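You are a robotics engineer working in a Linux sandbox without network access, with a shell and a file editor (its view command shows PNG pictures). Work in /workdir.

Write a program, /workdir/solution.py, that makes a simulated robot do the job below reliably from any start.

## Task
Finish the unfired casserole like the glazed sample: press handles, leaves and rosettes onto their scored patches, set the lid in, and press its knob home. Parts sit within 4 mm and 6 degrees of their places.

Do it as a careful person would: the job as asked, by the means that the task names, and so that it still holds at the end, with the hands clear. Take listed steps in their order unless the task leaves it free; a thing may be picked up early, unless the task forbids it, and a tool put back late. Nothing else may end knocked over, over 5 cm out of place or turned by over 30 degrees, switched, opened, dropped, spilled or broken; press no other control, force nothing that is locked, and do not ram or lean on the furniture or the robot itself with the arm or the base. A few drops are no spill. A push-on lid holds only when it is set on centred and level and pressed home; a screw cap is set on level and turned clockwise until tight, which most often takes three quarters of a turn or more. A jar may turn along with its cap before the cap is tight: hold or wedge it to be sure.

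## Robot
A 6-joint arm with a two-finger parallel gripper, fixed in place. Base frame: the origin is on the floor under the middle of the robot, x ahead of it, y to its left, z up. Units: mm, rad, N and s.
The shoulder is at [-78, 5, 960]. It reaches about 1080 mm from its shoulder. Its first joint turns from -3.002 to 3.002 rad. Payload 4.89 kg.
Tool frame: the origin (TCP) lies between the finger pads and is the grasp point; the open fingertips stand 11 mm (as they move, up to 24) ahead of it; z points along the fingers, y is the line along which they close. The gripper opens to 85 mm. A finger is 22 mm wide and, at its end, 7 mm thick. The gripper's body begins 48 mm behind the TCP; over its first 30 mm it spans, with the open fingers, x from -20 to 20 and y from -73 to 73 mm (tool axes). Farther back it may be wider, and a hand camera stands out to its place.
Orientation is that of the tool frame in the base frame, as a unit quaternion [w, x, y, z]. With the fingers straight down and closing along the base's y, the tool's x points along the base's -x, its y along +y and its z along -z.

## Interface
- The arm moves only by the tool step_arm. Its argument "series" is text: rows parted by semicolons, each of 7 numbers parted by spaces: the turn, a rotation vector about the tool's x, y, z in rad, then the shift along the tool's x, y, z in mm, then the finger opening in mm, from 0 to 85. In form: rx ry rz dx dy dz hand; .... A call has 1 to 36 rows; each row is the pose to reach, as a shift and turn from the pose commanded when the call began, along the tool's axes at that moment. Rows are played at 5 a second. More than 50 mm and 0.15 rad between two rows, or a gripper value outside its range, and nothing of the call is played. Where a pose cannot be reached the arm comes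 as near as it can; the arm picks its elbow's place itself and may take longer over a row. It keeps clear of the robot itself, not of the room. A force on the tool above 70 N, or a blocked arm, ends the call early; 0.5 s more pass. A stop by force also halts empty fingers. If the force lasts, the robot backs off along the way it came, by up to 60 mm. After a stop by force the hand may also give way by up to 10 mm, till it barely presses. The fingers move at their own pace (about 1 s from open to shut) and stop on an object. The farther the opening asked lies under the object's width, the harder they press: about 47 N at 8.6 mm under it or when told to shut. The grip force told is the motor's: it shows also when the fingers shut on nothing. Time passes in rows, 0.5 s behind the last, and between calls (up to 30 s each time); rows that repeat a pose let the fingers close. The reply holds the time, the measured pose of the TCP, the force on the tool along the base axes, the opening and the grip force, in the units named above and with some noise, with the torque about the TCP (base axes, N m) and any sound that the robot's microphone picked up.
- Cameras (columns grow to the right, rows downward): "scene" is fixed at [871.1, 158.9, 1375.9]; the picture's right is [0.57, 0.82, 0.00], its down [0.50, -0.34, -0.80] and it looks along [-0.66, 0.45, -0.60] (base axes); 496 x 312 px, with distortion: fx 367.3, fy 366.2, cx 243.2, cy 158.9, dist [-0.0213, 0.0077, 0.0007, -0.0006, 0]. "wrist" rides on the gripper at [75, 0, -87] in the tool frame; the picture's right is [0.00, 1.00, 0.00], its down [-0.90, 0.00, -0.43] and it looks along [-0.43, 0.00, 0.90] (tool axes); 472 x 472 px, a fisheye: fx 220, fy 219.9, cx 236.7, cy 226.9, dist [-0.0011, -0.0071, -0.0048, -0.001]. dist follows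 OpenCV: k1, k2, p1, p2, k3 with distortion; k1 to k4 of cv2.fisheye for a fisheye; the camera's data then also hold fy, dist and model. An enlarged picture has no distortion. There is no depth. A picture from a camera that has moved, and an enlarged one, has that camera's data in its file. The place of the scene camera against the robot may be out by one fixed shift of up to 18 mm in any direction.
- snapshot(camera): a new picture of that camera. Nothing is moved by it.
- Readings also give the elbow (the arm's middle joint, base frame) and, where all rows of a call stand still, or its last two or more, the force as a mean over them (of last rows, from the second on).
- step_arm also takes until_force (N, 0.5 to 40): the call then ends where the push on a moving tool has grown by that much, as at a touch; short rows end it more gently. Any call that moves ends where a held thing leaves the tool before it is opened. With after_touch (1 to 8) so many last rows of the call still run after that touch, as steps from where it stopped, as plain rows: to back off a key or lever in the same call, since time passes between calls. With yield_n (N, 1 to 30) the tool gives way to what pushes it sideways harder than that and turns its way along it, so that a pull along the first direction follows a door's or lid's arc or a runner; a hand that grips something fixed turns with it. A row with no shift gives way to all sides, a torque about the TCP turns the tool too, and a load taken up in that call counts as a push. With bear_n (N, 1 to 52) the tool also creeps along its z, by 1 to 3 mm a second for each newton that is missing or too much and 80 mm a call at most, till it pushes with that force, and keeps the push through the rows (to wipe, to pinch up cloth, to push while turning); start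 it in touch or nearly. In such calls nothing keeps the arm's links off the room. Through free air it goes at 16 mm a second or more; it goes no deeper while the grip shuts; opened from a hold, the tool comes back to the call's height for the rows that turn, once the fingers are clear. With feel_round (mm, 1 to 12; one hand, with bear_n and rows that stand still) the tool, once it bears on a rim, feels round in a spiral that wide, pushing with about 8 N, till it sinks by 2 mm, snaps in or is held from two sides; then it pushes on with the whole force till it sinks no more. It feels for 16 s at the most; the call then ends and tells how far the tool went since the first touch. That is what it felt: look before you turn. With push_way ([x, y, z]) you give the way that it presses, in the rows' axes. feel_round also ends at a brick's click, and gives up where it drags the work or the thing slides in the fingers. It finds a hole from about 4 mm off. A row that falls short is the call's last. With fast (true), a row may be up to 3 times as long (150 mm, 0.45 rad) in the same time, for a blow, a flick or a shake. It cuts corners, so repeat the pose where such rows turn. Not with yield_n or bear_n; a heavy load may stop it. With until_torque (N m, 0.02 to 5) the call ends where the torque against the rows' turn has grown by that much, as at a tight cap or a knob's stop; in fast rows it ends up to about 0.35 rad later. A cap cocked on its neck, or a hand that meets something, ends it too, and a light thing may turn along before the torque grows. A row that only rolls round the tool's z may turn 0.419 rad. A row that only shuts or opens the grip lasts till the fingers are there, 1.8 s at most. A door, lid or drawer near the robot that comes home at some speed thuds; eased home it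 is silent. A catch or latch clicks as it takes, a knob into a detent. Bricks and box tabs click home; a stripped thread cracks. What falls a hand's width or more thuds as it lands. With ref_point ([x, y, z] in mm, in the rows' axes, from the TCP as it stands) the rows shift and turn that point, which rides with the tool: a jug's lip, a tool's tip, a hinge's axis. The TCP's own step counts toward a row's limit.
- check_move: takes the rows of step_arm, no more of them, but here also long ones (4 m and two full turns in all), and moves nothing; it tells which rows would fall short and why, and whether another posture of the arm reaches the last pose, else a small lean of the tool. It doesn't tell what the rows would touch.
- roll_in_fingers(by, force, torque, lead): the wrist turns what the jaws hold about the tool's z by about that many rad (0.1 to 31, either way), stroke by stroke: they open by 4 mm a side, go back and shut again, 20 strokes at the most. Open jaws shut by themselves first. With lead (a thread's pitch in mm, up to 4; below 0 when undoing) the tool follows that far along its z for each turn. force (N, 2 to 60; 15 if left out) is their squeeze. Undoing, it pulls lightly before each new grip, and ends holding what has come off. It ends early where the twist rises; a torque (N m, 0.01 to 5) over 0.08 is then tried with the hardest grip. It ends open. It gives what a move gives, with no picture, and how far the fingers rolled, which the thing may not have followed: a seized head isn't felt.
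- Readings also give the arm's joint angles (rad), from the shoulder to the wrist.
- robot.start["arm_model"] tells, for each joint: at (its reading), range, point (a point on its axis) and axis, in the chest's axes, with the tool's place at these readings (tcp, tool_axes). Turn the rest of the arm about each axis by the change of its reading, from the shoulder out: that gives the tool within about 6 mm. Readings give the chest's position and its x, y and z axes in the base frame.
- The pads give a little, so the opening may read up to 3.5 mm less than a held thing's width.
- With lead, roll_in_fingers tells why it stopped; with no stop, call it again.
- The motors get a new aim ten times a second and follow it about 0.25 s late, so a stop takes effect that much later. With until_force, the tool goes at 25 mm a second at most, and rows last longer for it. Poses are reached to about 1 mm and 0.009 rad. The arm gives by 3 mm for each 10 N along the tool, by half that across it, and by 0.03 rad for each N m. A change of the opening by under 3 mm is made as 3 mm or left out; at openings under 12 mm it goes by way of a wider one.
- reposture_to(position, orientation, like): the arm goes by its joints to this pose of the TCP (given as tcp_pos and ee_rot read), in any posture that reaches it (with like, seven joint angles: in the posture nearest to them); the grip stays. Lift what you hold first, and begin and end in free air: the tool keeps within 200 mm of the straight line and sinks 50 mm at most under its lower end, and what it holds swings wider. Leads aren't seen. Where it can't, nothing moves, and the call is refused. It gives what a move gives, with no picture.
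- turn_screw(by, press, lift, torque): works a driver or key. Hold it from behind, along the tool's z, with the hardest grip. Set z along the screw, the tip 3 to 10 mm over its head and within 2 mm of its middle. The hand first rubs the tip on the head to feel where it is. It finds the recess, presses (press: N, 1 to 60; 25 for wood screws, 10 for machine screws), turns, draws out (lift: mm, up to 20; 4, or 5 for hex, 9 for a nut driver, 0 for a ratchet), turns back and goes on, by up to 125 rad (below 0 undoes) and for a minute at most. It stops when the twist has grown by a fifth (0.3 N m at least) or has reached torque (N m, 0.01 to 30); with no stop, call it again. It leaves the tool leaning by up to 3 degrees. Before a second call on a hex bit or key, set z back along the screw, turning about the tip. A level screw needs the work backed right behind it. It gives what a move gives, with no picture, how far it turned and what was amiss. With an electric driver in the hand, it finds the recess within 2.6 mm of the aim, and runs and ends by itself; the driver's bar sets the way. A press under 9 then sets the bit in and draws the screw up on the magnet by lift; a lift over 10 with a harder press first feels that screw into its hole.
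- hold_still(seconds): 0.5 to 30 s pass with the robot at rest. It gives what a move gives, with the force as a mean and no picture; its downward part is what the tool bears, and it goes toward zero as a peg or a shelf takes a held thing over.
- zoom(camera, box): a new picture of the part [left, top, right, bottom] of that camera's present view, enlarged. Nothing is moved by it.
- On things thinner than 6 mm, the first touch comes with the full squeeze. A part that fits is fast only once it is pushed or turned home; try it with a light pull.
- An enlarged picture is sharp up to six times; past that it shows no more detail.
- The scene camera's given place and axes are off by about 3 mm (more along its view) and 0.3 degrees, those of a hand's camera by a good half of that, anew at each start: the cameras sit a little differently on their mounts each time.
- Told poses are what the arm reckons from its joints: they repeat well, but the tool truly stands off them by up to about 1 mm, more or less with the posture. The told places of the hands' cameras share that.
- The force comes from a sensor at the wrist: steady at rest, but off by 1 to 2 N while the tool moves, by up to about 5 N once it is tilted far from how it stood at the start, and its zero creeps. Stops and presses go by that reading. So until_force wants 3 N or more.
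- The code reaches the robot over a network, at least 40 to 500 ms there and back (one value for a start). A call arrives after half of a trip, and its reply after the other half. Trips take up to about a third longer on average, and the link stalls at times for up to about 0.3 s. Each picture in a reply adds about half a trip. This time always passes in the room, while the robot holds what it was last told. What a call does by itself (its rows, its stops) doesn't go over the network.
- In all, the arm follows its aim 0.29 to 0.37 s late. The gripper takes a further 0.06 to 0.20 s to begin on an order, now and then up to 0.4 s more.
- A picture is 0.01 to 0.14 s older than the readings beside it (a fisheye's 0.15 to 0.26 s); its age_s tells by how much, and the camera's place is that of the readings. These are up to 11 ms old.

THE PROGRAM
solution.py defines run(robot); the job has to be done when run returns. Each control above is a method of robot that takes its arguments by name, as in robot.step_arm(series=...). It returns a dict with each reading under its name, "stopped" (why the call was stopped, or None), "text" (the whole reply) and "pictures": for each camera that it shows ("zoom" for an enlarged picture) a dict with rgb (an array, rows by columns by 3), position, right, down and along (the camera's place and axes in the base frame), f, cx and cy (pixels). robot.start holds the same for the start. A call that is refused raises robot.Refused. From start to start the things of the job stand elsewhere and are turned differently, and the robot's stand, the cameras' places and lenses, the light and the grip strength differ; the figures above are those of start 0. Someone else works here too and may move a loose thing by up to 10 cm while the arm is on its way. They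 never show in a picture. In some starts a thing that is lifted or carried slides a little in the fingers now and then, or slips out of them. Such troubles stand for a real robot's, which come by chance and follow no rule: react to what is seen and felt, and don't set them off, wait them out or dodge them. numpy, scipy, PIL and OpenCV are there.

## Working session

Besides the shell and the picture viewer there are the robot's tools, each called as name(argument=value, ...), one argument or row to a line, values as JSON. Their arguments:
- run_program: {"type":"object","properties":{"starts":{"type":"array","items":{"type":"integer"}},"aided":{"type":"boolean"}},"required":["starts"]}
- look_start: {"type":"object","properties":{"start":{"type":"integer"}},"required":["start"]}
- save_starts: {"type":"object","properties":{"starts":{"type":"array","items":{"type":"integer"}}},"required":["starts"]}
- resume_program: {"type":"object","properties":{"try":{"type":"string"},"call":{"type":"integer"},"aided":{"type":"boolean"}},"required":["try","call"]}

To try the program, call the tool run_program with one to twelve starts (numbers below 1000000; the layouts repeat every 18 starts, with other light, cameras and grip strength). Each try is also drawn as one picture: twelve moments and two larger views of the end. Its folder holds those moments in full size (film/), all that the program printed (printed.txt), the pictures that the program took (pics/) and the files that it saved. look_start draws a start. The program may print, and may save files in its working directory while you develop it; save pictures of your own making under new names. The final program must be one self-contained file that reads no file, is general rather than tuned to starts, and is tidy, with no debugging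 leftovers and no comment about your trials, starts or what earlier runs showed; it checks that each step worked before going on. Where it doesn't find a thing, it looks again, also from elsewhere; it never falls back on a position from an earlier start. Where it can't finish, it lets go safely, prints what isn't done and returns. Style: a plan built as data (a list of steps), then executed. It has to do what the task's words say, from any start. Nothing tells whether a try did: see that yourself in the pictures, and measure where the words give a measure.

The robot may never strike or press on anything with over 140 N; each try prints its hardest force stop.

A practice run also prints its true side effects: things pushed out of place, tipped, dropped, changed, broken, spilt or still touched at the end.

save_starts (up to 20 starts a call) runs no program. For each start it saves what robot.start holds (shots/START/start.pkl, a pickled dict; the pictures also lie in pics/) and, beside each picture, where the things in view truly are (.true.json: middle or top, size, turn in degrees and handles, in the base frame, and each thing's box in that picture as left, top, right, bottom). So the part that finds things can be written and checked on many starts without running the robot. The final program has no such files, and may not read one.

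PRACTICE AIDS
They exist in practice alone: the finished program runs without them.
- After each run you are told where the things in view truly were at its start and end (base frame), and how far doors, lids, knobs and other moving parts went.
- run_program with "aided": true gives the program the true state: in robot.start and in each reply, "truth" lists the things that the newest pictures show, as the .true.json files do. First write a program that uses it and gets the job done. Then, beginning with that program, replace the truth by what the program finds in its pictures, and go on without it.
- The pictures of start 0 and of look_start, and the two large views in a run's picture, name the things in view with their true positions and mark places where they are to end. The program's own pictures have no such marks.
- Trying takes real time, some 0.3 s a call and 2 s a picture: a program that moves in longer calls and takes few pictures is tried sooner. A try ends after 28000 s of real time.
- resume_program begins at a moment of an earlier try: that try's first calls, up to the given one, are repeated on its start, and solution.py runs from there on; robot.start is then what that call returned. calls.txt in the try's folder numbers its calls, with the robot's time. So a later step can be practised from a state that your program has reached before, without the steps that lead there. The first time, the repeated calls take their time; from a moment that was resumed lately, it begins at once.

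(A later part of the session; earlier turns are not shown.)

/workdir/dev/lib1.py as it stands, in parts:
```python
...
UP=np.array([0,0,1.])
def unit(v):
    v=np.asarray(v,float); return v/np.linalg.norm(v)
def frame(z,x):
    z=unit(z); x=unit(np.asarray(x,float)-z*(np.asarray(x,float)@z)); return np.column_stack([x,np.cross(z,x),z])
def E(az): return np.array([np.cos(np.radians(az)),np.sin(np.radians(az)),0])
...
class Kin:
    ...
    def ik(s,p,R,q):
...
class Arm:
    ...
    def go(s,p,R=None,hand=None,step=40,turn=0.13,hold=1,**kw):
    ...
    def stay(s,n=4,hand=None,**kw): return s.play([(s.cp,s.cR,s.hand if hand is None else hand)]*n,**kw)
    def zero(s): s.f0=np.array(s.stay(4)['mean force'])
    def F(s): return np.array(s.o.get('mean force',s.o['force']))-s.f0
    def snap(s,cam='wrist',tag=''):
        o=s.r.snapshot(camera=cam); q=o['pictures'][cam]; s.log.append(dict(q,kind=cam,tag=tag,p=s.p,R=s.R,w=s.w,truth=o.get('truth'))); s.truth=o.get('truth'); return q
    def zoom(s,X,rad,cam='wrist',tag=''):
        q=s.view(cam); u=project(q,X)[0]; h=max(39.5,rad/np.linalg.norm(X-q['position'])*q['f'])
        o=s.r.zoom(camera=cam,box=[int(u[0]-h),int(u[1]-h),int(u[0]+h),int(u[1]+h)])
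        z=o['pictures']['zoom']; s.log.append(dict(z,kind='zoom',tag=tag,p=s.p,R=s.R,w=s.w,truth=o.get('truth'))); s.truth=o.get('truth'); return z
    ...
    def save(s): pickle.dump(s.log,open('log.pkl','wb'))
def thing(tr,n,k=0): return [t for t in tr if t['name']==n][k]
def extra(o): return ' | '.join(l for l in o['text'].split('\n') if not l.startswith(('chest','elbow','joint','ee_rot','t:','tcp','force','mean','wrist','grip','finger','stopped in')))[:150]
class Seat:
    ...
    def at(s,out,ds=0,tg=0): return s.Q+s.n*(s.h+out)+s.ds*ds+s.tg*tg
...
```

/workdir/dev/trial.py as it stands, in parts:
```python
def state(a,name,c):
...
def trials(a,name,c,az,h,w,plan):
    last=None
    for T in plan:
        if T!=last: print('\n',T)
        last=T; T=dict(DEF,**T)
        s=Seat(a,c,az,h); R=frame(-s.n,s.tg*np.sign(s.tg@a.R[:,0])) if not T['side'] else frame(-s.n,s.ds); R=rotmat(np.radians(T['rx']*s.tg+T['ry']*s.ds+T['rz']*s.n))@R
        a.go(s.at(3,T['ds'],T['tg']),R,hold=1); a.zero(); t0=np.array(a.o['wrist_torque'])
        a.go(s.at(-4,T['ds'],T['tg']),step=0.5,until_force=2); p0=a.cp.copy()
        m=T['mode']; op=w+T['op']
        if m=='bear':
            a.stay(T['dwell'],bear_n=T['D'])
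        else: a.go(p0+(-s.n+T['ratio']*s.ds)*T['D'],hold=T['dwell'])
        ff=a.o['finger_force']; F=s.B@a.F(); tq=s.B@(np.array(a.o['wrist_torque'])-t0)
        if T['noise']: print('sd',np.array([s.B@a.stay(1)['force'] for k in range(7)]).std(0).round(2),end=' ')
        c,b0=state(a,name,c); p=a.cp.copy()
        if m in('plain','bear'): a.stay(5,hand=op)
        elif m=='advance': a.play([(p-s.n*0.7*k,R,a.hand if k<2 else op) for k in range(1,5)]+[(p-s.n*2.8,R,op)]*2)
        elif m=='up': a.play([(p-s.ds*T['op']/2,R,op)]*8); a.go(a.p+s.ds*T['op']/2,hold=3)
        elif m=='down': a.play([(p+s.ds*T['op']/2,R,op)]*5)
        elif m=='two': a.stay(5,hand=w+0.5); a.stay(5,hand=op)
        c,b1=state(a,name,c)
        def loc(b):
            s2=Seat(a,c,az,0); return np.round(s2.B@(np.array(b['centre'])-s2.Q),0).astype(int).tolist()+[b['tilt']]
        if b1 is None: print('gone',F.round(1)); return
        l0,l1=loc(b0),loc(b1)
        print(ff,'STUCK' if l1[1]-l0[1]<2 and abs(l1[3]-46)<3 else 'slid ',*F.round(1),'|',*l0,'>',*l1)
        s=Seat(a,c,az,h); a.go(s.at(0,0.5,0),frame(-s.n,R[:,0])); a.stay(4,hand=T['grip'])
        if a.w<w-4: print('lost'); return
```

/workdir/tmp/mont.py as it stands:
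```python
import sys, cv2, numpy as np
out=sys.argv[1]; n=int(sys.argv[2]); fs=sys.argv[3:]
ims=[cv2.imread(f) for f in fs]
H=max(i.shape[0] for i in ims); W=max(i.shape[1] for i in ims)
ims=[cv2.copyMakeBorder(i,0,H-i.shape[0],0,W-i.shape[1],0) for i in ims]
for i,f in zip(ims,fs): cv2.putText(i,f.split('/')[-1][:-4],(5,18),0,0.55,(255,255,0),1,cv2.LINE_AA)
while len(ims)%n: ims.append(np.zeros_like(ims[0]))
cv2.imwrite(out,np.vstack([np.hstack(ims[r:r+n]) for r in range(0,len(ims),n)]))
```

```bash
cd /workdir; python - <<'EOF'
import numpy as np,glob
L=np.load(sorted(glob.glob('runs/*/L.npy'))[-1])
for z in np.unique(L[:,1])[::-1]:
    M=L[L[:,1]==z]; print('z',z)
    for nm,j in (('cmd',3),('tg',4),('ds',5),('in',6),('Ftg',7),('Fds',8),('Fn',9)): print('  ',nm.ljust(4),' '.join(f'{v:5.1f}' for v in M[:,j]))
EOF
```

```text
z 3.0
   cmd    0.0   1.0   2.0   3.0   1.5   0.0  -1.0  -2.0  -3.0  -1.5   0.0
   tg    -0.1   0.9   1.9   2.9   1.8  -0.4  -1.0  -2.1  -3.1  -1.1   0.1
   ds    -0.1   0.2  -0.2  -0.1   0.1  -0.1   0.3   0.4   0.5   0.2   0.0
   in    -3.1  -3.2  -3.2  -3.2  -3.1  -3.4  -3.3  -3.3  -3.2  -3.1  -3.1
   Ftg    0.0   0.1   0.0  -0.1  -0.2   0.2   0.4   0.4   0.6   0.4  -0.1
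   Fds    0.1   0.3   0.4   0.3   0.2  -0.1   0.2   0.3   0.5   0.2   0.1
   Fn     0.4   0.1   0.1  -0.1   0.1   0.2   0.0   0.1   0.4   0.5   0.2
z 1.5
   cmd    0.0   1.0   2.0   3.0   1.5   0.0  -1.0  -2.0  -3.0  -1.5   0.0
   tg    -0.3   0.8   1.8   2.5   1.7   0.5  -0.5  -1.5  -2.7  -1.6  -0.8
   ds     0.0  -0.2  -0.0  -0.0  -0.1  -0.0   0.2   0.1   0.3   0.2   0.2
   in    -1.8  -2.0  -1.6  -1.6  -1.7  -1.6  -1.8  -1.7  -2.0  -1.8  -1.8
   Ftg    0.3   0.2   0.2   0.2   0.2   0.3   0.6   0.4   0.5   0.1   0.3
   Fds    0.4   0.3   0.1   0.3   0.3   0.3   0.3   0.3   0.1   0.2   0.1
   Fn     0.1   0.2   0.1   0.3   0.2   0.1   0.3   0.1   0.2   0.2   0.1
z 0.7
   cmd    0.0   1.0   2.0   3.0   1.5   0.0  -1.0  -2.0  -3.0  -1.5   0.0
   tg    -0.5   0.7   1.3   2.5   1.5   0.6  -0.8  -1.7  -2.7  -1.9   0.2
   ds    -0.3  -0.2  -0.3  -0.4  -0.2  -0.3  -0.2   0.0   0.1  -0.2   0.2
   in    -0.8  -0.9  -0.8  -0.5  -0.7  -0.7  -0.8  -1.1  -0.9  -1.0  -0.4
   Ftg    0.3   0.1   0.2   0.1   0.2   0.2   0.3   0.6   0.4   0.4   0.1
   Fds    0.3   0.2   0.5   0.4   0.6   0.3   0.4   0.2   0.1   0.3   0.4
   Fn     0.6   0.3   0.3  -0.0   0.2   0.2   0.2   0.4   0.5   0.5   0.5
z 0.0
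   cmd    0.0   1.0   2.0   3.0   1.5   0.0  -1.0  -2.0  -3.0  -1.5   0.0
   tg     0.3   1.4   2.5   3.5   1.4   0.5  -0.6  -1.8  -2.8  -1.8   0.2
   ds     0.0   0.1  -0.1  -0.1  -0.0  -0.1   0.2   0.0  -0.0   0.1  -0.0
   in    -0.2  -0.2  -0.2  -0.4  -0.2  -0.4  -0.4  -0.4  -0.3  -0.2  -0.2
   Ftg    0.3   0.1   0.1  -0.1   0.3   0.3   0.4   0.4   0.4   0.3  -0.0
   Fds    0.4   0.3   0.3   0.2   0.0   0.2   0.1   0.3   0.2   0.3   0.2
   Fn    -0.3  -0.1  -0.3  -0.3   0.4   0.4   0.5   0.1   0.3   0.1  -0.1
z -0.7
   cmd    0.0   1.0   2.0   3.0   1.5   0.0  -1.0  -2.0  -3.0  -1.5   0.0
   tg     0.3   0.6   1.3   1.7   1.4   1.0  -0.2  -1.2  -2.1  -1.8  -0.5
   ds    -0.1   0.3   0.2   0.4   0.4   0.2   0.1   0.2  -0.1   0.8   0.3
   in    -0.6  -0.9  -1.0  -1.2  -1.2  -0.9  -0.6  -0.7  -0.7  -1.2  -0.9
   Ftg    0.4  -1.3  -1.6  -3.2   0.4   2.3   3.2   4.7   5.1  -0.2  -1.4
   Fds    0.8   1.4   1.7   1.5   2.7   2.7   1.4   0.9   1.1   1.9   2.3
   Fn    -3.1  -4.8  -5.1  -5.0  -6.1  -5.8  -4.4  -3.8  -3.4  -4.6  -5.7
z -1.5
   cmd    0.0   1.0   2.0   3.0   1.5   0.0  -1.0  -2.0  -3.0  -1.5   0.0
   tg     0.1   0.1   1.8   2.2   2.0   1.0  -0.5  -0.9  -2.2  -1.6  -0.1
   ds     0.3   0.4   0.3   0.2   0.5   0.4   0.3   0.6   0.1   0.5   0.3
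   in    -0.2  -0.4  -0.4  -0.4  -0.7  -0.3  -0.4  -0.7  -0.4  -0.5   0.0
   Ftg    0.6  -2.2  -0.3  -1.2   2.1   2.4   4.2   3.6   4.1  -0.2  -1.6
   Fds    1.7   1.4   1.0   2.6   1.5   2.6   2.0   1.6   2.2   1.6   3.4
   Fn    -4.6  -4.5  -4.6  -6.2  -5.0  -6.1  -5.6  -5.3  -5.6  -4.9  -3.9
```

```bash
cd /workdir; cat > dev/e19.py <<'EOF'
def run(robot):
    a=Arm(robot); tr=robot.start['truth']; c=(244,675,0)
    t=thing(tr,'loop handle',0); P=np.array(t['centre'],float); R=frame(-UP,E(t['yaw']+180)); P[2]=765+38
    a.go([*a.p[:2],880]); a.go([*P[:2],880],R,hand=26); a.snap(); t=thing(a.truth,'loop handle',0); P[:2]=t['centre'][:2]; R=frame(-UP,E(t['yaw']+180)); a.go([*P[:2],850],R); a.go(P,step=20); a.stay(6,hand=8.5); print(a.o['finger_force'])
    a.go(P+120*UP)
    s=Seat(a,c,315,38); R=frame(-s.n,s.tg*np.sign(s.tg@a.R[:,0])); a.go(s.at(30)+30*UP,R); a.go(s.at(20))
    trials(a,'loop handle',c,315,38,12,[dict(grip=8.5,D=D) for D in [1]*9+[1.7]*8+[2.5]*6+[4]*4])
EOF
cat dev/lib1.py dev/trial.py dev/e19.py > solution.py
```

```text
(no output)
```

run_program(
  starts=[16],
  aided=true,
)

```text
start 16: the program ran to its end; ended at 357 s after 252 calls; force stops 0; side effects: cas handle0 is still touched; picture: runs/032_start16/film.png
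truly, at the start (base frame, mm): loop handle middle [410.0, 578.0, 780.0], turned 45.0 degrees; loop handle middle [467.0, 521.0, 780.0], turned 45.0 degrees; clay leaf middle [354.0, 521.0, 769.0], turned -45.0 degrees; clay leaf middle [410.0, 465.0, 769.0], turned -45.0 degrees; clay rosette middle [297.0, 465.0, 769.0], turned -45.0 degrees; clay rosette middle [353.0, 408.0, 769.0], turned -45.0 degrees; knobless lid middle [76.0, 831.0, 757.0], turned -4.0 degrees; clay knob middle [58.0, 649.0, 754.0], turned -123.0 degrees; slate slab middle [382.0, 493.0, 752.0], turned -45.0 degrees; red tape gun middle [562.0, 342.0, 769.0], turned 55.0 degrees; unfired casserole middle [244.0, 675.0, 803.0], turned -45.0 degrees
truly, at the end (base frame, mm): loop handle middle [317.0, 602.0, 844.0], turned 44.0 degrees; loop handle middle [467.0, 521.0, 780.0], turned 45.0 degrees; clay leaf middle [354.0, 521.0, 769.0], turned -45.0 degrees; clay leaf middle [410.0, 465.0, 769.0], turned -45.0 degrees; clay rosette middle [297.0, 465.0, 769.0], turned -45.0 degrees; clay rosette middle [353.0, 408.0, 769.0], turned -45.0 degrees; knobless lid middle [76.0, 831.0, 757.0], turned -4.0 degrees; clay knob middle [58.0, 649.0, 754.0], turned -123.0 degrees; unfired casserole middle [249.0, 672.0, 803.0], turned -46.0 degrees; slate slab middle [382.0, 493.0, 752.0], turned -45.0 degrees; glazed sample middle [385.0, 986.0, 929.0], turned -45.0 degrees; sample plinth middle [385.0, 986.0, 795.0], turned -45.0 degrees
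truly, parts that move: brown carton left wall turns from 90 (shut) to 0 (open) degrees: 2 at the start, 2 to 2 on the way, 2 at the end
26.9

 {'grip': 8.5, 'D': 1}
27.1 STUCK -0.0 -0.9 -1.8 | 0 -1 -15 46 > 0 -1 -15 46
26.7 STUCK 1.1 -0.4 -3.3 | 0 0 -16 46 > 0 0 -16 46
26.3 slid  1.0 -0.2 -3.2 | -1 -1 -14 46 > -1 4 -15 45
25.1 STUCK 0.2 0.3 -1.0 | -1 -1 -15 44 > -1 0 -15 46
26.1 slid  -0.2 -0.7 -1.9 | 0 0 -14 46 > -1 4 -15 45
26.0 slid  -0.8 1.7 -2.5 | -1 1 -16 44 > -1 5 -15 46
23.9 slid  0.6 2.1 -1.8 | -1 0 -15 39 > -1 4 -15 43
20.5 slid  0.1 1.4 -1.4 | -1 0 -16 39 > -1 4 -15 46
21.0 STUCK 0.1 1.6 -1.4 | -1 -1 -15 42 > -2 0 -15 46

 {'grip': 8.5, 'D': 1.7}
25.6 STUCK 1.0 0.1 -3.1 | -1 -1 -15 46 > -1 -1 -15 46
26.3 STUCK 1.0 0.3 -3.6 | -2 0 -15 46 > -2 0 -15 46
26.0 STUCK -2.2 0.6 -4.1 | -2 0 -15 46 > -2 0 -15 46
25.3 STUCK 0.2 0.2 -3.7 | -1 -1 -15 46 > -1 -1 -15 46
26.0 STUCK -1.5 0.8 -4.4 | -2 -1 -14 46 > -2 -1 -14 46
26.0 STUCK 1.0 0.3 -3.4 | -1 -1 -15 46 > -1 -1 -15 46
25.8 STUCK 0.8 0.4 -3.5 | -1 -1 -15 46 > -1 -1 -15 46
26.2 STUCK 0.9 0.3 -3.3 | -1 -1 -15 46 > -1 0 -15 46

 {'grip': 8.5, 'D': 2.5}
26.3 STUCK -2.5 -1.2 -5.8 | -1 -1 -15 46 > -1 -1 -15 46
25.5 slid  -1.8 0.2 -6.4 | -1 -1 -15 46 > -1 4 -15 46
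24.8 STUCK -1.5 1.3 -3.7 | -1 1 -15 43 > -1 2 -14 46
26.7 STUCK -2.4 -0.7 -5.6 | -1 -1 -15 46 > -1 -1 -15 46
26.1 STUCK -1.9 -0.9 -6.2 | -1 0 -15 46 > -1 0 -15 46
26.4 STUCK -1.3 0.5 -6.2 | 0 -1 -15 46 > 0 -1 -15 46

 {'grip': 8.5, 'D': 4}
26.1 STUCK -2.2 -1.2 -7.7 | -1 -1 -14 46 > -1 -1 -14 46
26.7 STUCK -2.0 -1.6 -8.6 | 0 -1 -15 46 > 0 -1 -15 46
26.0 STUCK -1.7 -1.6 -7.9 | -1 -1 -14 46 > -1 -1 -15 46
26.4 STUCK -1.4 -1.8 -8.2 | -2 -1 -14 46 > -1 -1 -15 46
```

```bash
cd /workdir; cat > dev/e19.py <<'EOF'
def run(robot):
    a=Arm(robot); tr=robot.start['truth']; c=np.array(thing(tr,'unfired casserole')['centre'],float); c[2]=0
    for name,az,h,w,g,op in (('clay leaf',279,26.5,17,14,5.5),('clay rosette',243,27,24,21,4.5)):
        t=thing(tr,name,0); P=np.array(t['centre'],float); R=frame(-UP,E(t['yaw']+180)); P[2]=765+h
        a.go([*a.p[:2],920]); a.go([*P[:2],920],R,hand=w+14); a.go([*P[:2],860]); a.snap(); t=min((t for t in a.truth if t['name']==name),key=lambda t:np.linalg.norm(t['centre']-P)); P[:2]=t['centre'][:2]; R=frame(-UP,E(t['yaw']+180)); a.go([*P[:2],830],R); a.go(P,step=20); a.stay(6,hand=g); print(a.o['finger_force'],a.w)
        a.go(P+120*UP)
        s=Seat(a,c,az,h); R=frame(-s.n,s.tg*np.sign(s.tg@a.R[:,0])); a.go(s.at(30)+30*UP,R); a.go(s.at(20))
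        trials(a,name,c,az,h,w,[dict(grip=g,D=D,op=op) for D in [1.5]*4+[2.5]*5+[4]*4])
        a.stay(4,hand=w+op); a.go(a.p+30*s.n); c,_=state(a,name,c)
EOF
sed -i "s/'STUCK' if l1\[1\]-l0\[1\]<2 and/'STUCK' if l1[1]-l0[1]<1.5 and/" dev/trial.py
cat dev/lib1.py dev/trial.py dev/e19.py > solution.py
```

```text
(no output)
```

run_program(
  starts=[16],
  aided=true,
)

```text
start 16: the program ran to its end; ended at 60 s after 46 calls; force stops 0; side effects: none; picture: runs/033_start16/film.png
truly, at the start (base frame, mm): loop handle middle [410.0, 578.0, 780.0], turned 45.0 degrees; loop handle middle [467.0, 521.0, 780.0], turned 45.0 degrees; clay leaf middle [354.0, 521.0, 769.0], turned -45.0 degrees; clay leaf middle [410.0, 465.0, 769.0], turned -45.0 degrees; clay rosette middle [297.0, 465.0, 769.0], turned -45.0 degrees; clay rosette middle [353.0, 408.0, 769.0], turned -45.0 degrees; knobless lid middle [76.0, 831.0, 757.0], turned -4.0 degrees; clay knob middle [58.0, 649.0, 754.0], turned -123.0 degrees; slate slab middle [382.0, 493.0, 752.0], turned -45.0 degrees; red tape gun middle [562.0, 342.0, 769.0], turned 55.0 degrees; unfired casserole middle [244.0, 675.0, 803.0], turned -45.0 degrees
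truly, at the end (base frame, mm): loop handle middle [410.0, 578.0, 780.0], turned 45.0 degrees; loop handle middle [467.0, 521.0, 780.0], turned 45.0 degrees; clay leaf middle [416.0, 505.0, 769.0], turned -46.0 degrees; clay leaf middle [410.0, 465.0, 769.0], turned -45.0 degrees; clay rosette middle [260.0, 517.0, 744.0], turned 117.0 degrees; clay rosette middle [353.0, 408.0, 769.0], turned -45.0 degrees; knobless lid middle [76.0, 831.0, 757.0], turned -4.0 degrees; clay knob middle [58.0, 649.0, 754.0], turned -123.0 degrees; unfired casserole middle [245.0, 678.0, 803.0], turned -45.0 degrees; slate slab middle [382.0, 493.0, 752.0], turned -45.0 degrees; pink witness cone middle [-83.0, 864.0, 774.0], turned -45.0 degrees; white witness cone middle [-109.0, 839.0, 774.0], turned -45.0 degrees; yellow witness cone middle [-58.0, 890.0, 774.0], turned -45.0 degrees; dark cone rack middle [-85.0, 863.0, 748.0], turned 45.0 degrees
0.1 14.0

 {'grip': 14, 'D': 1.5, 'op': 5.5}
gone [-1.1  0.4 -3.1]
18.9 23.9
STOP stopped in row 4: the held thing left the tool; the commanded pose is 

 {'grip': 21, 'D': 1.5, 'op': 4.5}
gone [ 0.5  0.5 -3.3]
```

```bash
cd /workdir; cat >> dev/trial.py <<'EOF'
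def pick(a,name,P,h,w,g,base=765):
    P=np.array(P,float)
    for k in range(3):
        a.go([*a.p[:2],max(a.p[2],900)]); a.go([*P[:2],900],frame(-UP,a.R[:,0]),hand=w+14); a.snap()
        t=min((t for t in a.truth if t['name']==name and t['centre'][2]<800),key=lambda t:np.linalg.norm(t['centre']-P)); P=np.array([*t['centre'][:2],base+h]); R=frame(-UP,E(t['yaw']+180))
        a.go(P+30*UP,R); a.go(P,step=15); a.stay(6,hand=g); print('grip',a.o['finger_force'],a.w)
        if a.o['finger_force']>8: a.go(P+20*UP); return True
        a.stay(3,hand=w+14)
EOF
cat > dev/e19.py <<'EOF'
def run(robot):
    a=Arm(robot); tr=robot.start['truth']; c=np.array(thing(tr,'unfired casserole')['centre'],float); c[2]=0
    for name,az,h,w,g,op in (('clay leaf',279,26.5,17,14,5.5),('clay rosette',243,27,24,21,4.5)):
        pick(a,name,thing(tr,name,0)['centre'],h,w,g)
        a.go(a.p+80*UP)
        s=Seat(a,c,az,h); R=frame(-s.n,s.tg*np.sign(s.tg@a.R[:,0])); a.go(s.at(30)+30*UP,R); a.go(s.at(20))
        trials(a,name,c,az,h,w,[dict(grip=g,D=D,op=op) for D in [1.5]*4+[2.5]*5+[4]*4])
        a.stay(4,hand=w+op); a.go(a.p+30*s.n); c,_=state(a,name,c)
EOF
cat dev/lib1.py dev/trial.py dev/e19.py > solution.py
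```

```text
(no output)
```

run_program(
  starts=[13],
  aided=true,
)

```text
start 13: the program ran to its end; ended at 364 s after 260 calls; force stops 0; side effects: none; picture: runs/034_start13/film.png
truly, at the start (base frame, mm): loop handle middle [444.0, 605.0, 780.0], turned 45.0 degrees; loop handle middle [500.0, 548.0, 780.0], turned 45.0 degrees; clay leaf middle [387.0, 548.0, 769.0], turned -45.0 degrees; clay leaf middle [444.0, 491.0, 769.0], turned -45.0 degrees; clay rosette middle [331.0, 491.0, 769.0], turned -45.0 degrees; clay rosette middle [387.0, 435.0, 769.0], turned -45.0 degrees; knobless lid middle [164.0, 916.0, 757.0], turned 65.0 degrees; clay knob middle [57.0, 639.0, 754.0], turned -125.0 degrees; slate slab middle [416.0, 520.0, 752.0], turned -45.0 degrees; unfired casserole middle [244.0, 675.0, 803.0], turned -45.0 degrees; red tape gun middle [562.0, 342.0, 769.0], turned 55.0 degrees
truly, at the end (base frame, mm): loop handle middle [444.0, 605.0, 780.0], turned 45.0 degrees; loop handle middle [500.0, 548.0, 780.0], turned 45.0 degrees; clay leaf middle [261.0, 582.0, 836.0], turned 6.0 degrees; clay leaf middle [444.0, 491.0, 769.0], turned -45.0 degrees; clay rosette middle [205.0, 590.0, 835.0], turned -27.0 degrees; clay rosette middle [387.0, 435.0, 769.0], turned -45.0 degrees; knobless lid middle [164.0, 916.0, 757.0], turned 65.0 degrees; clay knob middle [57.0, 639.0, 754.0], turned -125.0 degrees; unfired casserole middle [246.0, 671.0, 803.0], turned -45.0 degrees; slate slab middle [416.0, 520.0, 752.0], turned -45.0 degrees; red tape gun middle [562.0, 342.0, 769.0], turned 55.0 degrees
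grip 18.5 16.8

 {'grip': 14, 'D': 1.5, 'op': 5.5}
19.9 STUCK -1.4 1.0 -3.4 | 0 0 -4 46 > 0 0 -5 46
17.1 STUCK -0.8 0.5 -3.4 | 1 0 -4 46 > 1 0 -4 46
18.1 STUCK 0.3 1.0 -4.5 | 0 0 -4 46 > 0 0 -4 46
17.7 STUCK 0.3 0.8 -4.5 | 1 0 -5 46 > 1 0 -4 46

 {'grip': 14, 'D': 2.5, 'op': 5.5}
18.8 STUCK 0.0 -0.1 -6.4 | 1 0 -4 46 > 1 0 -4 46
17.7 STUCK -0.8 -0.5 -5.8 | 1 0 -4 46 > 1 0 -4 46
18.1 slid  0.0 0.4 -6.5 | 1 1 -4 46 > 0 4 -4 46
18.1 STUCK 0.2 -0.5 -5.9 | 1 0 -4 46 > 1 0 -5 46
17.8 slid  0.2 -0.7 -6.2 | 0 -1 -3 46 > 0 2 -3 46

 {'grip': 14, 'D': 4, 'op': 5.5}
18.4 STUCK -1.0 0.1 -9.2 | 1 0 -4 46 > 1 0 -4 46
17.6 STUCK -0.9 0.2 -9.1 | 1 0 -4 46 > 1 0 -4 46
17.6 STUCK -0.3 -0.5 -8.9 | 1 0 -4 46 > 1 0 -4 46
17.2 STUCK -1.1 -0.1 -9.4 | 0 0 -4 46 > 0 0 -4 46
grip 17.2 24.0

 {'grip': 21, 'D': 1.5, 'op': 4.5}
17.7 STUCK 0.1 1.6 -4.7 | -1 0 -5 46 > -1 0 -4 46
18.2 STUCK 0.8 0.5 -5.0 | 0 0 -4 46 > 0 -1 -4 46
18.3 STUCK 0.3 1.0 -5.1 | -1 0 -5 46 > 0 0 -4 46
18.3 STUCK 0.6 1.1 -5.0 | -1 0 -5 46 > -1 0 -5 46

 {'grip': 21, 'D': 2.5, 'op': 4.5}
18.3 STUCK 0.4 -0.7 -5.7 | 0 0 -4 46 > 0 0 -4 46
18.6 STUCK -1.1 1.4 -8.1 | 0 0 -4 46 > 0 0 -4 46
17.6 STUCK 0.5 0.7 -7.8 | 0 0 -4 46 > 0 0 -4 46
18.5 STUCK 0.4 1.4 -8.3 | 0 0 -4 46 > 0 0 -4 46
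18.5 STUCK 0.3 0.7 -7.8 | 0 0 -4 46 > 0 0 -4 46

 {'grip': 21, 'D': 4, 'op': 4.5}
18.5 STUCK -0.9 1.0 -10.8 | 0 0 -4 46 > 0 0 -4 46
18.6 STUCK 0.7 0.3 -11.0 | 0 0 -4 46 > 0 0 -4 46
18.8 STUCK 0.3 1.0 -10.6 | 0 0 -4 46 > 0 0 -4 46
18.0 STUCK 1.1 0.5 -9.8 | 0 0 -4 46 > 0 0 -4 46
```

```bash
cd /workdir; cat > dev/e22.py <<'EOF'
def show(a,*names):
    a.snap('wrist'); tr=a.truth; a.snap('scene'); tr={t['name']:t for t in tr+a.truth}
    print('   ',' | '.join(f"{n} {tr[n]['centre']} y{tr[n]['yaw']} t{tr[n]['tilt']} {tr[n]['foot_top_z']}" for n in names if n in tr)); return tr
def rep(a,tag): print(tag,a.o['t'],a.p.round(1),a.F().round(1),a.w,a.o['finger_force'],extra(a.o))
def run(robot):
    a=Arm(robot); tr=robot.start['truth']; c=np.array(thing(tr,'unfired casserole')['centre'],float); c[2]=0
    L=np.array(thing(tr,'knobless lid')['centre'],float); u=unit([L[0]-60,L[1],0])
    for tilt in (0,5,10,15,20,25,30):
        R=frame(-UP*np.cos(np.radians(tilt))+u*np.sin(np.radians(tilt)),-u); tip=np.array([*L[:2],765+11*np.sin(np.radians(tilt))]); P=tip-24.3*R[:,2]
        if all(a.kin.ik(P+UP*z,R,a.q)[1] for z in (0,60)) and a.kin.ik(P+u*10,R,a.q)[1]: break
    print('tilt',tilt)
    a.go([*a.p[:2],960]); a.go(P-u*80+UP*170,R,hand=36); a.go(P+UP*50); a.zoom(L,75,tag='lid'); a.go(P,step=10); a.zero(); a.stay(6,hand=0); rep(a,'grip')
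    a.go(P+UP*20,hold=4); rep(a,'lift'); show(a,'knobless lid')
    a.go(P+UP*60); off=P-np.array([*L[:2],740]); a.go(P+UP*150-u*60); a.go(c+off+UP*880); a.zoom(c+UP*866,95,tag='over'); a.zero()
    a.go(c+off+UP*835,step=2,until_force=3); rep(a,'touch'); a.stay(4); rep(a,'rest'); show(a,'knobless lid','unfired casserole')
    a.stay(4,hand=36); rep(a,'open'); a.go(a.p+UP*60); a.zoom(c+UP*866,95,tag='set'); tr=show(a,'knobless lid','unfired casserole','clay knob')
    top=tr['knobless lid']['foot_top_z'][1]; Lc=np.array(tr['knobless lid']['centre'],float)
    K=np.array(thing(robot.start['truth'],'clay knob')['centre'],float); R=frame(-UP,-unit([K[0]-60,K[1],0])); P=np.array([*K[:2],740+10+23])
    a.go([*K[:2],960],R,hand=56); a.go(P+UP*50); a.zoom(K,30,tag='knob'); a.go(P,step=10); a.stay(6,hand=30); rep(a,'grip'); a.go([*K[:2],960])
    H=np.array([*Lc[:2],top+33]); a.go(H+UP*30); a.go(H+UP*4); a.zero(); a.zoom(H-UP*33,35,tag='hover')
    for f in (3,5,5,5,8,8,8):
        a.go(a.cp-UP*18,step=1,until_force=f); a.stay(3); rep(a,f'push {f}')
    show(a,'knobless lid','unfired casserole','clay knob')
    p=a.p.copy()
    for k in (0,2,4): a.go(p+UP*k,hold=3); rep(a,'pull')
    show(a,'knobless lid','unfired casserole','clay knob'); a.go(p); a.stay(4,hand=56); a.go(p+UP*50); a.zoom(c+UP*866,95,tag='end'); show(a,'knobless lid','unfired casserole','clay knob'); a.save()
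EOF
cat dev/lib1.py dev/e22.py > solution.py
```

```text
(no output)
```

run_program(
  starts=[13],
  aided=true,
)

```text
start 13: the program ran to its end; ended at 81 s after 61 calls; force stops 0; side effects: none; picture: runs/035_start13/film.png
truly, at the start (base frame, mm): loop handle middle [444.0, 605.0, 780.0], turned 45.0 degrees; loop handle middle [500.0, 548.0, 780.0], turned 45.0 degrees; clay leaf middle [387.0, 548.0, 769.0], turned -45.0 degrees; clay leaf middle [444.0, 491.0, 769.0], turned -45.0 degrees; clay rosette middle [331.0, 491.0, 769.0], turned -45.0 degrees; clay rosette middle [387.0, 435.0, 769.0], turned -45.0 degrees; knobless lid middle [164.0, 916.0, 757.0], turned 65.0 degrees; clay knob middle [57.0, 639.0, 754.0], turned -125.0 degrees; slate slab middle [416.0, 520.0, 752.0], turned -45.0 degrees; unfired casserole middle [244.0, 675.0, 803.0], turned -45.0 degrees; red tape gun middle [562.0, 342.0, 769.0], turned 55.0 degrees
truly, at the end (base frame, mm): loop handle middle [444.0, 605.0, 780.0], turned 45.0 degrees; loop handle middle [500.0, 548.0, 780.0], turned 45.0 degrees; clay leaf middle [387.0, 548.0, 769.0], turned -45.0 degrees; clay leaf middle [444.0, 491.0, 769.0], turned -45.0 degrees; clay rosette middle [331.0, 491.0, 769.0], turned -45.0 degrees; clay rosette middle [387.0, 435.0, 769.0], turned -45.0 degrees; knobless lid middle [245.0, 676.0, 874.0], turned 65.0 degrees; clay knob middle [244.0, 675.0, 895.0], turned -125.0 degrees; unfired casserole middle [244.0, 675.0, 803.0], turned -45.0 degrees; slate slab middle [416.0, 520.0, 752.0], turned -45.0 degrees; glazed sample middle [385.0, 986.0, 929.0], turned -45.0 degrees; sample plinth middle [385.0, 986.0, 795.0], turned -45.0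 degrees; yellow witness cone middle [-58.0, 890.0, 774.0], turned -45.0 degrees; pink witness cone middle [-83.0, 864.0, 774.0], turned -45.0 degrees; dark cone rack middle [-85.0, 863.0, 748.0], turned 45.0 degrees; white witness cone middle [-109.0, 839.0, 774.0], turned -45.0 degrees
tilt 5
grip 12.9 [163.5 913.5 790.4] [ 0.  -0.1  0.2] 16.1 48.6 
lift 14.7 [163.7 913.3 810.4] [ 0.2 -0.2 -2.8] 16.1 48.4 
    knobless lid [164.0, 915.0, 777.0] y65.0 t0 [760.0, 795.0]
touch 25.2 [243.7 672.8 906.1] [0.5 0.2 0.7] 16.1 48.7 
rest 26.8 [243.7 672.9 906.4] [0.4 0.1 0.7] 16.1 49.1 
    knobless lid [244.0, 675.0, 874.0] y65.0 t0 [856.0, 891.0] | unfired casserole [244.0, 675.0, 803.0] y-45.0 t0 [740.0, 866.0]
open 29.1 [243.7 672.9 906.4] [0.4 0.1 2.5] 36.0 0.2 
    knobless lid [244.0, 675.0, 874.0] y65.0 t0 [856.0, 891.0] | unfired casserole [244.0, 675.0, 803.0] y-45.0 t0 [740.0, 866.0] | clay knob [57.0, 639.0, 754.0] y-125.0 t0 [740.0, 768.0]
grip 39.4 [ 56.9 638.9 773.4] [0.9 0.4 3. ] 37.2 29.8 
push 3 51.6 [244.3 674.8 913.9] [-0.4  0.1  1. ] 37.2 29.1 
push 5 54.5 [244.1 674.8 913.9] [-0.  -0.1  2. ] 37.2 29.1 
push 5 57.4 [244.1 674.6 914. ] [0.2 0.1 1.6] 37.2 29.1 
push 5 60.3 [244.2 674.7 913.6] [ 0.6 -0.1  1.6] 37.2 29.4 
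push 8 64.0 [244.5 674.6 912.2] [0.7 0.2 4.3] 37.2 28.8 
push 8 67.1 [244.6 674.8 911.7] [0.4 0.3 4.4] 37.2 29.4 
push 8 70.6 [244.4 675.1 911.4] [0.3 0.1 4.6] 37.2 29.5 
    knobless lid [245.0, 675.0, 871.0] y65.0 t0 [853.0, 888.0] | unfired casserole [244.0, 675.0, 802.0] y-45.0 t0 [739.0, 865.0] | clay knob [244.0, 675.0, 892.0] y-125.0 t0 [878.0, 906.0]
pull 72.6 [244.4 675.1 911.4] [0.3 0.  4.6] 37.2 28.9 
pull 74.1 [244.1 675.1 912.1] [ 1.8 -0.6  2.8] 37.2 28.9 
pull 75.7 [244.3 675.  914.1] [ 0.4 -0.3  1.3] 37.2 29.2 
    knobless lid [245.0, 675.0, 874.0] y65.0 t0 [856.0, 891.0] | unfired casserole [244.0, 675.0, 803.0] y-45.0 t0 [740.0, 866.0] | clay knob [244.0, 675.0, 895.0] y-125.0 t0 [881.0, 909.0]
    knobless lid [245.0, 676.0, 874.0] y65.0 t0 [856.0, 891.0] | unfired casserole [244.0, 675.0, 803.0] y-45.0 t0 [740.0, 866.0] | clay knob [244.0, 675.0, 895.0] y-125.0 t0 [881.0, 909.0]
```

```bash
cd /workdir; python tmp/mont.py tmp/m.png 3 runs/035_start13/pics/*_zoom.png; sed -n 24,34p runs/035_start13/calls.txt
```

```text
24 30.9 s snapshot
25 32.9 s step_arm
26 34.7 s step_arm
27 34.9 s zoom
28 36.9 s step_arm
29 39.4 s step_arm
30 41.4 s step_arm
31 43.4 s step_arm
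32 44.5 s step_arm
33 46.1 s step_arm
34 46.2 s zoom
```

View /workdir/tmp/m.png

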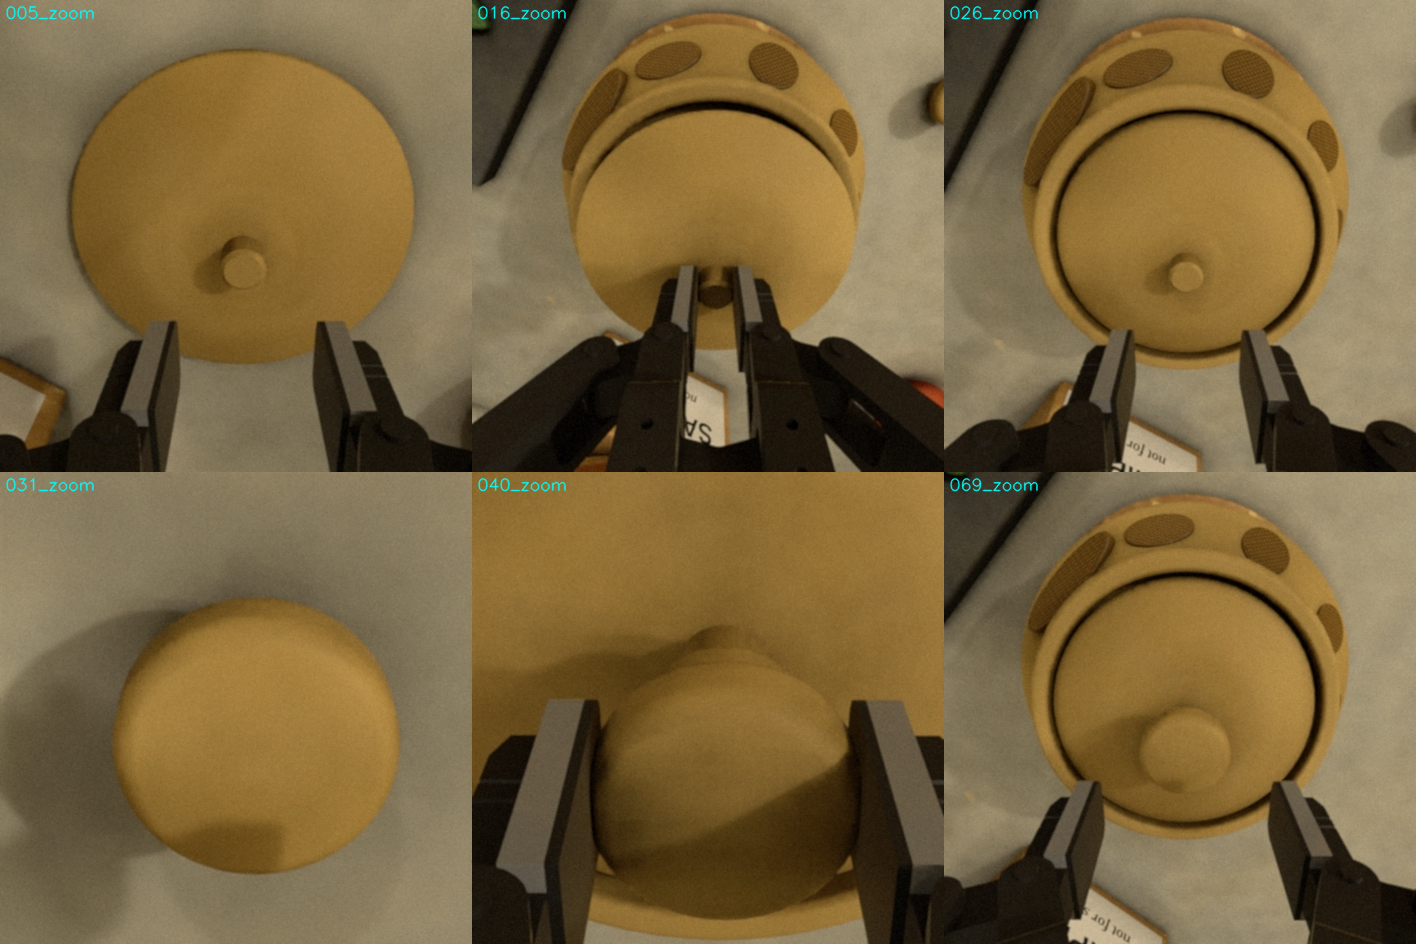

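```bash
cd /workdir; python - <<'EOF'
s=open('dev/e22.py').read()
s=s[:s.index('def run')]+'''def run(robot):
    a=Arm(robot); a.hand=30; a.zero(); p=a.p.copy(); p[2]=914
    a.go(p+UP*1)
    for k in range(1,11):
        a.go(p-UP*2*k,hold=3); rep(a,f'push {2*k}')
        if k%2==0: show(a,'knobless lid','unfired casserole','clay knob')
        if a.F()[2]>45: break
    for k in (-3,0,2,4): a.go(p+UP*k,hold=3); rep(a,'pull')
    show(a,'knobless lid','unfired casserole','clay knob')
'''
s=s.replace("{n} {tr[n]['centre']} y{tr[n]['yaw']} t{tr[n]['tilt']} {tr[n]['foot_top_z']}","{tr[n]['centre'][:2]} t{tr[n]['tilt']} {tr[n]['foot_top_z']}")
open('dev/e23.py','w').write(s)
EOF
cat dev/lib1.py dev/e23.py > solution.py
```

```text
(no output)
```

resume_program(
  try="runs/035_start13",
  call=34,
  aided=true,
)

```text
start 13: the program ran to its end; ended at 73 s after 28 calls; force stops 0; side effects: cas knob is still touched; picture: runs/036_start13/film.png
truly, at the start (base frame, mm): loop handle middle [444.0, 605.0, 780.0], turned 45.0 degrees; loop handle middle [500.0, 548.0, 780.0], turned 45.0 degrees; clay leaf middle [387.0, 548.0, 769.0], turned -45.0 degrees; clay leaf middle [444.0, 491.0, 769.0], turned -45.0 degrees; clay rosette middle [331.0, 491.0, 769.0], turned -45.0 degrees; clay rosette middle [387.0, 435.0, 769.0], turned -45.0 degrees; knobless lid middle [164.0, 916.0, 757.0], turned 65.0 degrees; clay knob middle [57.0, 639.0, 754.0], turned -125.0 degrees; slate slab middle [416.0, 520.0, 752.0], turned -45.0 degrees; unfired casserole middle [244.0, 675.0, 803.0], turned -45.0 degrees; red tape gun middle [562.0, 342.0, 769.0], turned 55.0 degrees
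truly, at the end (base frame, mm): loop handle middle [444.0, 605.0, 780.0], turned 45.0 degrees; loop handle middle [500.0, 548.0, 780.0], turned 45.0 degrees; clay leaf middle [387.0, 548.0, 769.0], turned -45.0 degrees; clay leaf middle [444.0, 491.0, 769.0], turned -45.0 degrees; clay rosette middle [331.0, 491.0, 769.0], turned -45.0 degrees; clay rosette middle [387.0, 435.0, 769.0], turned -45.0 degrees; knobless lid middle [244.0, 675.0, 882.0], turned 65.0 degrees; clay knob middle [244.0, 675.0, 902.0], turned -125.0 degrees; unfired casserole middle [244.0, 675.0, 803.0], turned -45.0 degrees; slate slab middle [416.0, 520.0, 752.0], turned -45.0 degrees; glazed sample middle [385.0, 986.0, 929.0], turned -45.0 degrees; sample plinth middle [385.0, 986.0, 795.0], turned -45.0 degrees; yellow witness cone middle [-58.0, 890.0, 774.0], turned -45.0 degrees; pink witness cone middle [-83.0, 864.0, 774.0], turned -45.0 degrees; dark cone rack middle [-85.0, 863.0, 748.0], turned 45.0 degrees; white witness cone middle [-109.0, 839.0, 774.0], turned -45.0 degrees
push 2 50.5 [244.2 674.6 913.8] [-0.2 -0.7  5.3] 37.2 29.6 
push 4 52.1 [244.3 674.3 911.3] [0.4 0.2 5.5] 37.2 29.0 
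    [244.0, 675.0] t0 [853.0, 888.0] | [244.0, 675.0] t0 [739.0, 865.0] | [244.0, 675.0] t0 [878.0, 906.0]
push 6 54.0 [244.2 674.7 910.7] [0.6 0.1 7.3] 37.2 28.9 
push 8 55.5 [244.3 674.8 909.8] [ 0.3 -0.3 10.7] 37.2 29.9 
    [244.0, 675.0] t0 [852.0, 887.0] | [244.0, 675.0] t0 [738.0, 864.0] | [244.0, 675.0] t0 [876.0, 905.0]
push 10 57.5 [244.4 675.  909.3] [ 0.1 -0.6 13.4] 37.2 29.3 
push 12 59.0 [244.5 675.1 909.1] [-0.  -0.8 15.8] 37.2 29.4 
    [245.0, 675.0] t0 [851.0, 886.0] | [244.0, 675.0] t0 [738.0, 864.0] | [244.0, 676.0] t0 [876.0, 904.0]
short [244. 675. 900.] [1. 1. 9.]
push 14 60.9 [244.7 675.3 908.7] [-0.3 -1.7 19.5] 37.2 29.1 
short [244. 675. 898.] [ 1.  0. 10.]
push 16 62.5 [244.6 675.2 908. ] [ 1.4 -1.9 22.3] 37.2 28.2 heard: snap
    [245.0, 675.0] t0 [854.0, 889.0] | [244.0, 675.0] t0 [739.0, 865.0] | [245.0, 675.0] t0 [878.0, 906.0]
short [244. 675. 896.] [ 1.  1. 12.]
push 18 64.4 [244.7 675.3 908. ] [-1.4 -4.1 26.1] 37.2 29.5 
short [244. 675. 894.] [ 1.  1. 13.]
push 20 66.0 [244.8 675.4 906.7] [ 0.4 -5.  27.7] 37.2 28.9 
    [245.0, 675.0] t0 [854.0, 889.0] | [244.0, 675.0] t0 [739.0, 865.0] | [245.0, 675.0] t0 [878.0, 906.0]
pull 67.9 [244.4 674.5 909.6] [-0.1  0.3 -1.9] 37.2 28.6 
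pull 69.4 [244.5 674.6 913. ] [ 0.  -0.3 -2.9] 37.2 28.3 
pull 71.0 [244.4 674.7 915.2] [ 0.3  0.2 -3.2] 37.2 29.2 
pull 72.5 [244.4 674.6 917.2] [-0.1  0.  -2.8] 37.2 28.3 
    [244.0, 675.0] t0 [865.0, 900.0] | [244.0, 675.0] t0 [740.0, 866.0] | [244.0, 675.0] t0 [888.0, 917.0]
```

```bash
cd /workdir; python - <<'EOF'
import pickle,json,glob,numpy as np,cv2
ims=[]
for i in range(18):
    s=pickle.load(open(f'shots/{i}/start.pkl','rb')); q=s['pictures']['scene']
    p=np.array(q['position']); al=np.array(q['along']); aim=p+al*(780-p[2])/al[2]
    T={}
    for f in glob.glob(f'shots/{i}/pics/*.true.json'):
        for t in json.load(open(f))['things']: T.setdefault(t['name'],t['centre'])
    g=lambda n:np.array(T[n][:2]).astype(int) if n in T else None
    print(i,'aim',aim[:2].round().astype(int),'tcp',np.round(s['tcp_pos']).astype(int),'pot',g('unfired casserole'),'slab',g('slate slab'),'lid',g('knobless lid'),'knob',g('clay knob'))
    ims.append(cv2.resize(q['rgb'][:,:,::-1],(372,234),interpolation=cv2.INTER_AREA))
ims+=[ims[0]*0]*2
cv2.imwrite('tmp/m.png',np.vstack([np.hstack(ims[k:k+4]) for k in range(0,20,4)]))
EOF
```

```text
0 aim [219 605] tcp [ -58  460 1043] pot None slab None lid [312 963] knob [166 647]
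1 aim [135 616] tcp [-195  595 1024] pot None slab None lid [158 972] knob [ 91 802]
2 aim [283 550] tcp [ 375  338 1082] pot [385 605] slab [575 470] lid [229 756] knob [130 658]
3 aim [283 481] tcp [ 441  332 1064] pot [315 605] slab [465 445] lid [178 781] knob [242 463]
4 aim [270 522] tcp [ 523  178 1119] pot None slab None lid [273 820] knob [195 584]
5 aim [409 542] tcp [ 530  183 1082] pot None slab None lid [204 827] knob [282 475]
6 aim [156 598] tcp [ 129  581 1118] pot [173 675] slab [325 505] lid [ 75 887] knob [-133  759]
7 aim [421 554] tcp [ 532  177 1083] pot None slab None lid [243 919] knob [142 728]
8 aim [343 544] tcp [ 319  435 1084] pot [315 675] slab [460 491] lid [152 845] knob [105 686]
9 aim [244 444] tcp [ 367  314 1078] pot [385 605] slab [508 396] lid [190 760] knob [285 453]
10 aim [227 679] tcp [ -40  548 1081] pot None slab None lid [301 934] knob [143 748]
11 aim [139 598] tcp [ 414  467 1116] pot [279 711] slab [422 537] lid [ 66 824] knob [231 955]
12 aim [193 492] tcp [  -8  456 1108] pot None slab None lid [277 818] knob [201 676]
13 aim [292 599] tcp [ 300  493 1077] pot [244 675] slab [416 520] lid [164 916] knob [ 57 639]
14 aim [215 642] tcp [ 139  486 1018] pot [315 605] slab [476 438] lid [233 861] knob [ 56 659]
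15 aim [296 476] tcp [ 430  421 1011] pot [385 675] slab [531 497] lid [162 774] knob [311 534]
16 aim [ 93 520] tcp [ 326  351 1012] pot [244 675] slab [382 493] lid [ 76 831] knob [ 58 649]
17 aim [462 569] tcp [ 302  415 1046] pot [350 640] slab [484 445] lid [253 905] knob [187 683]
```

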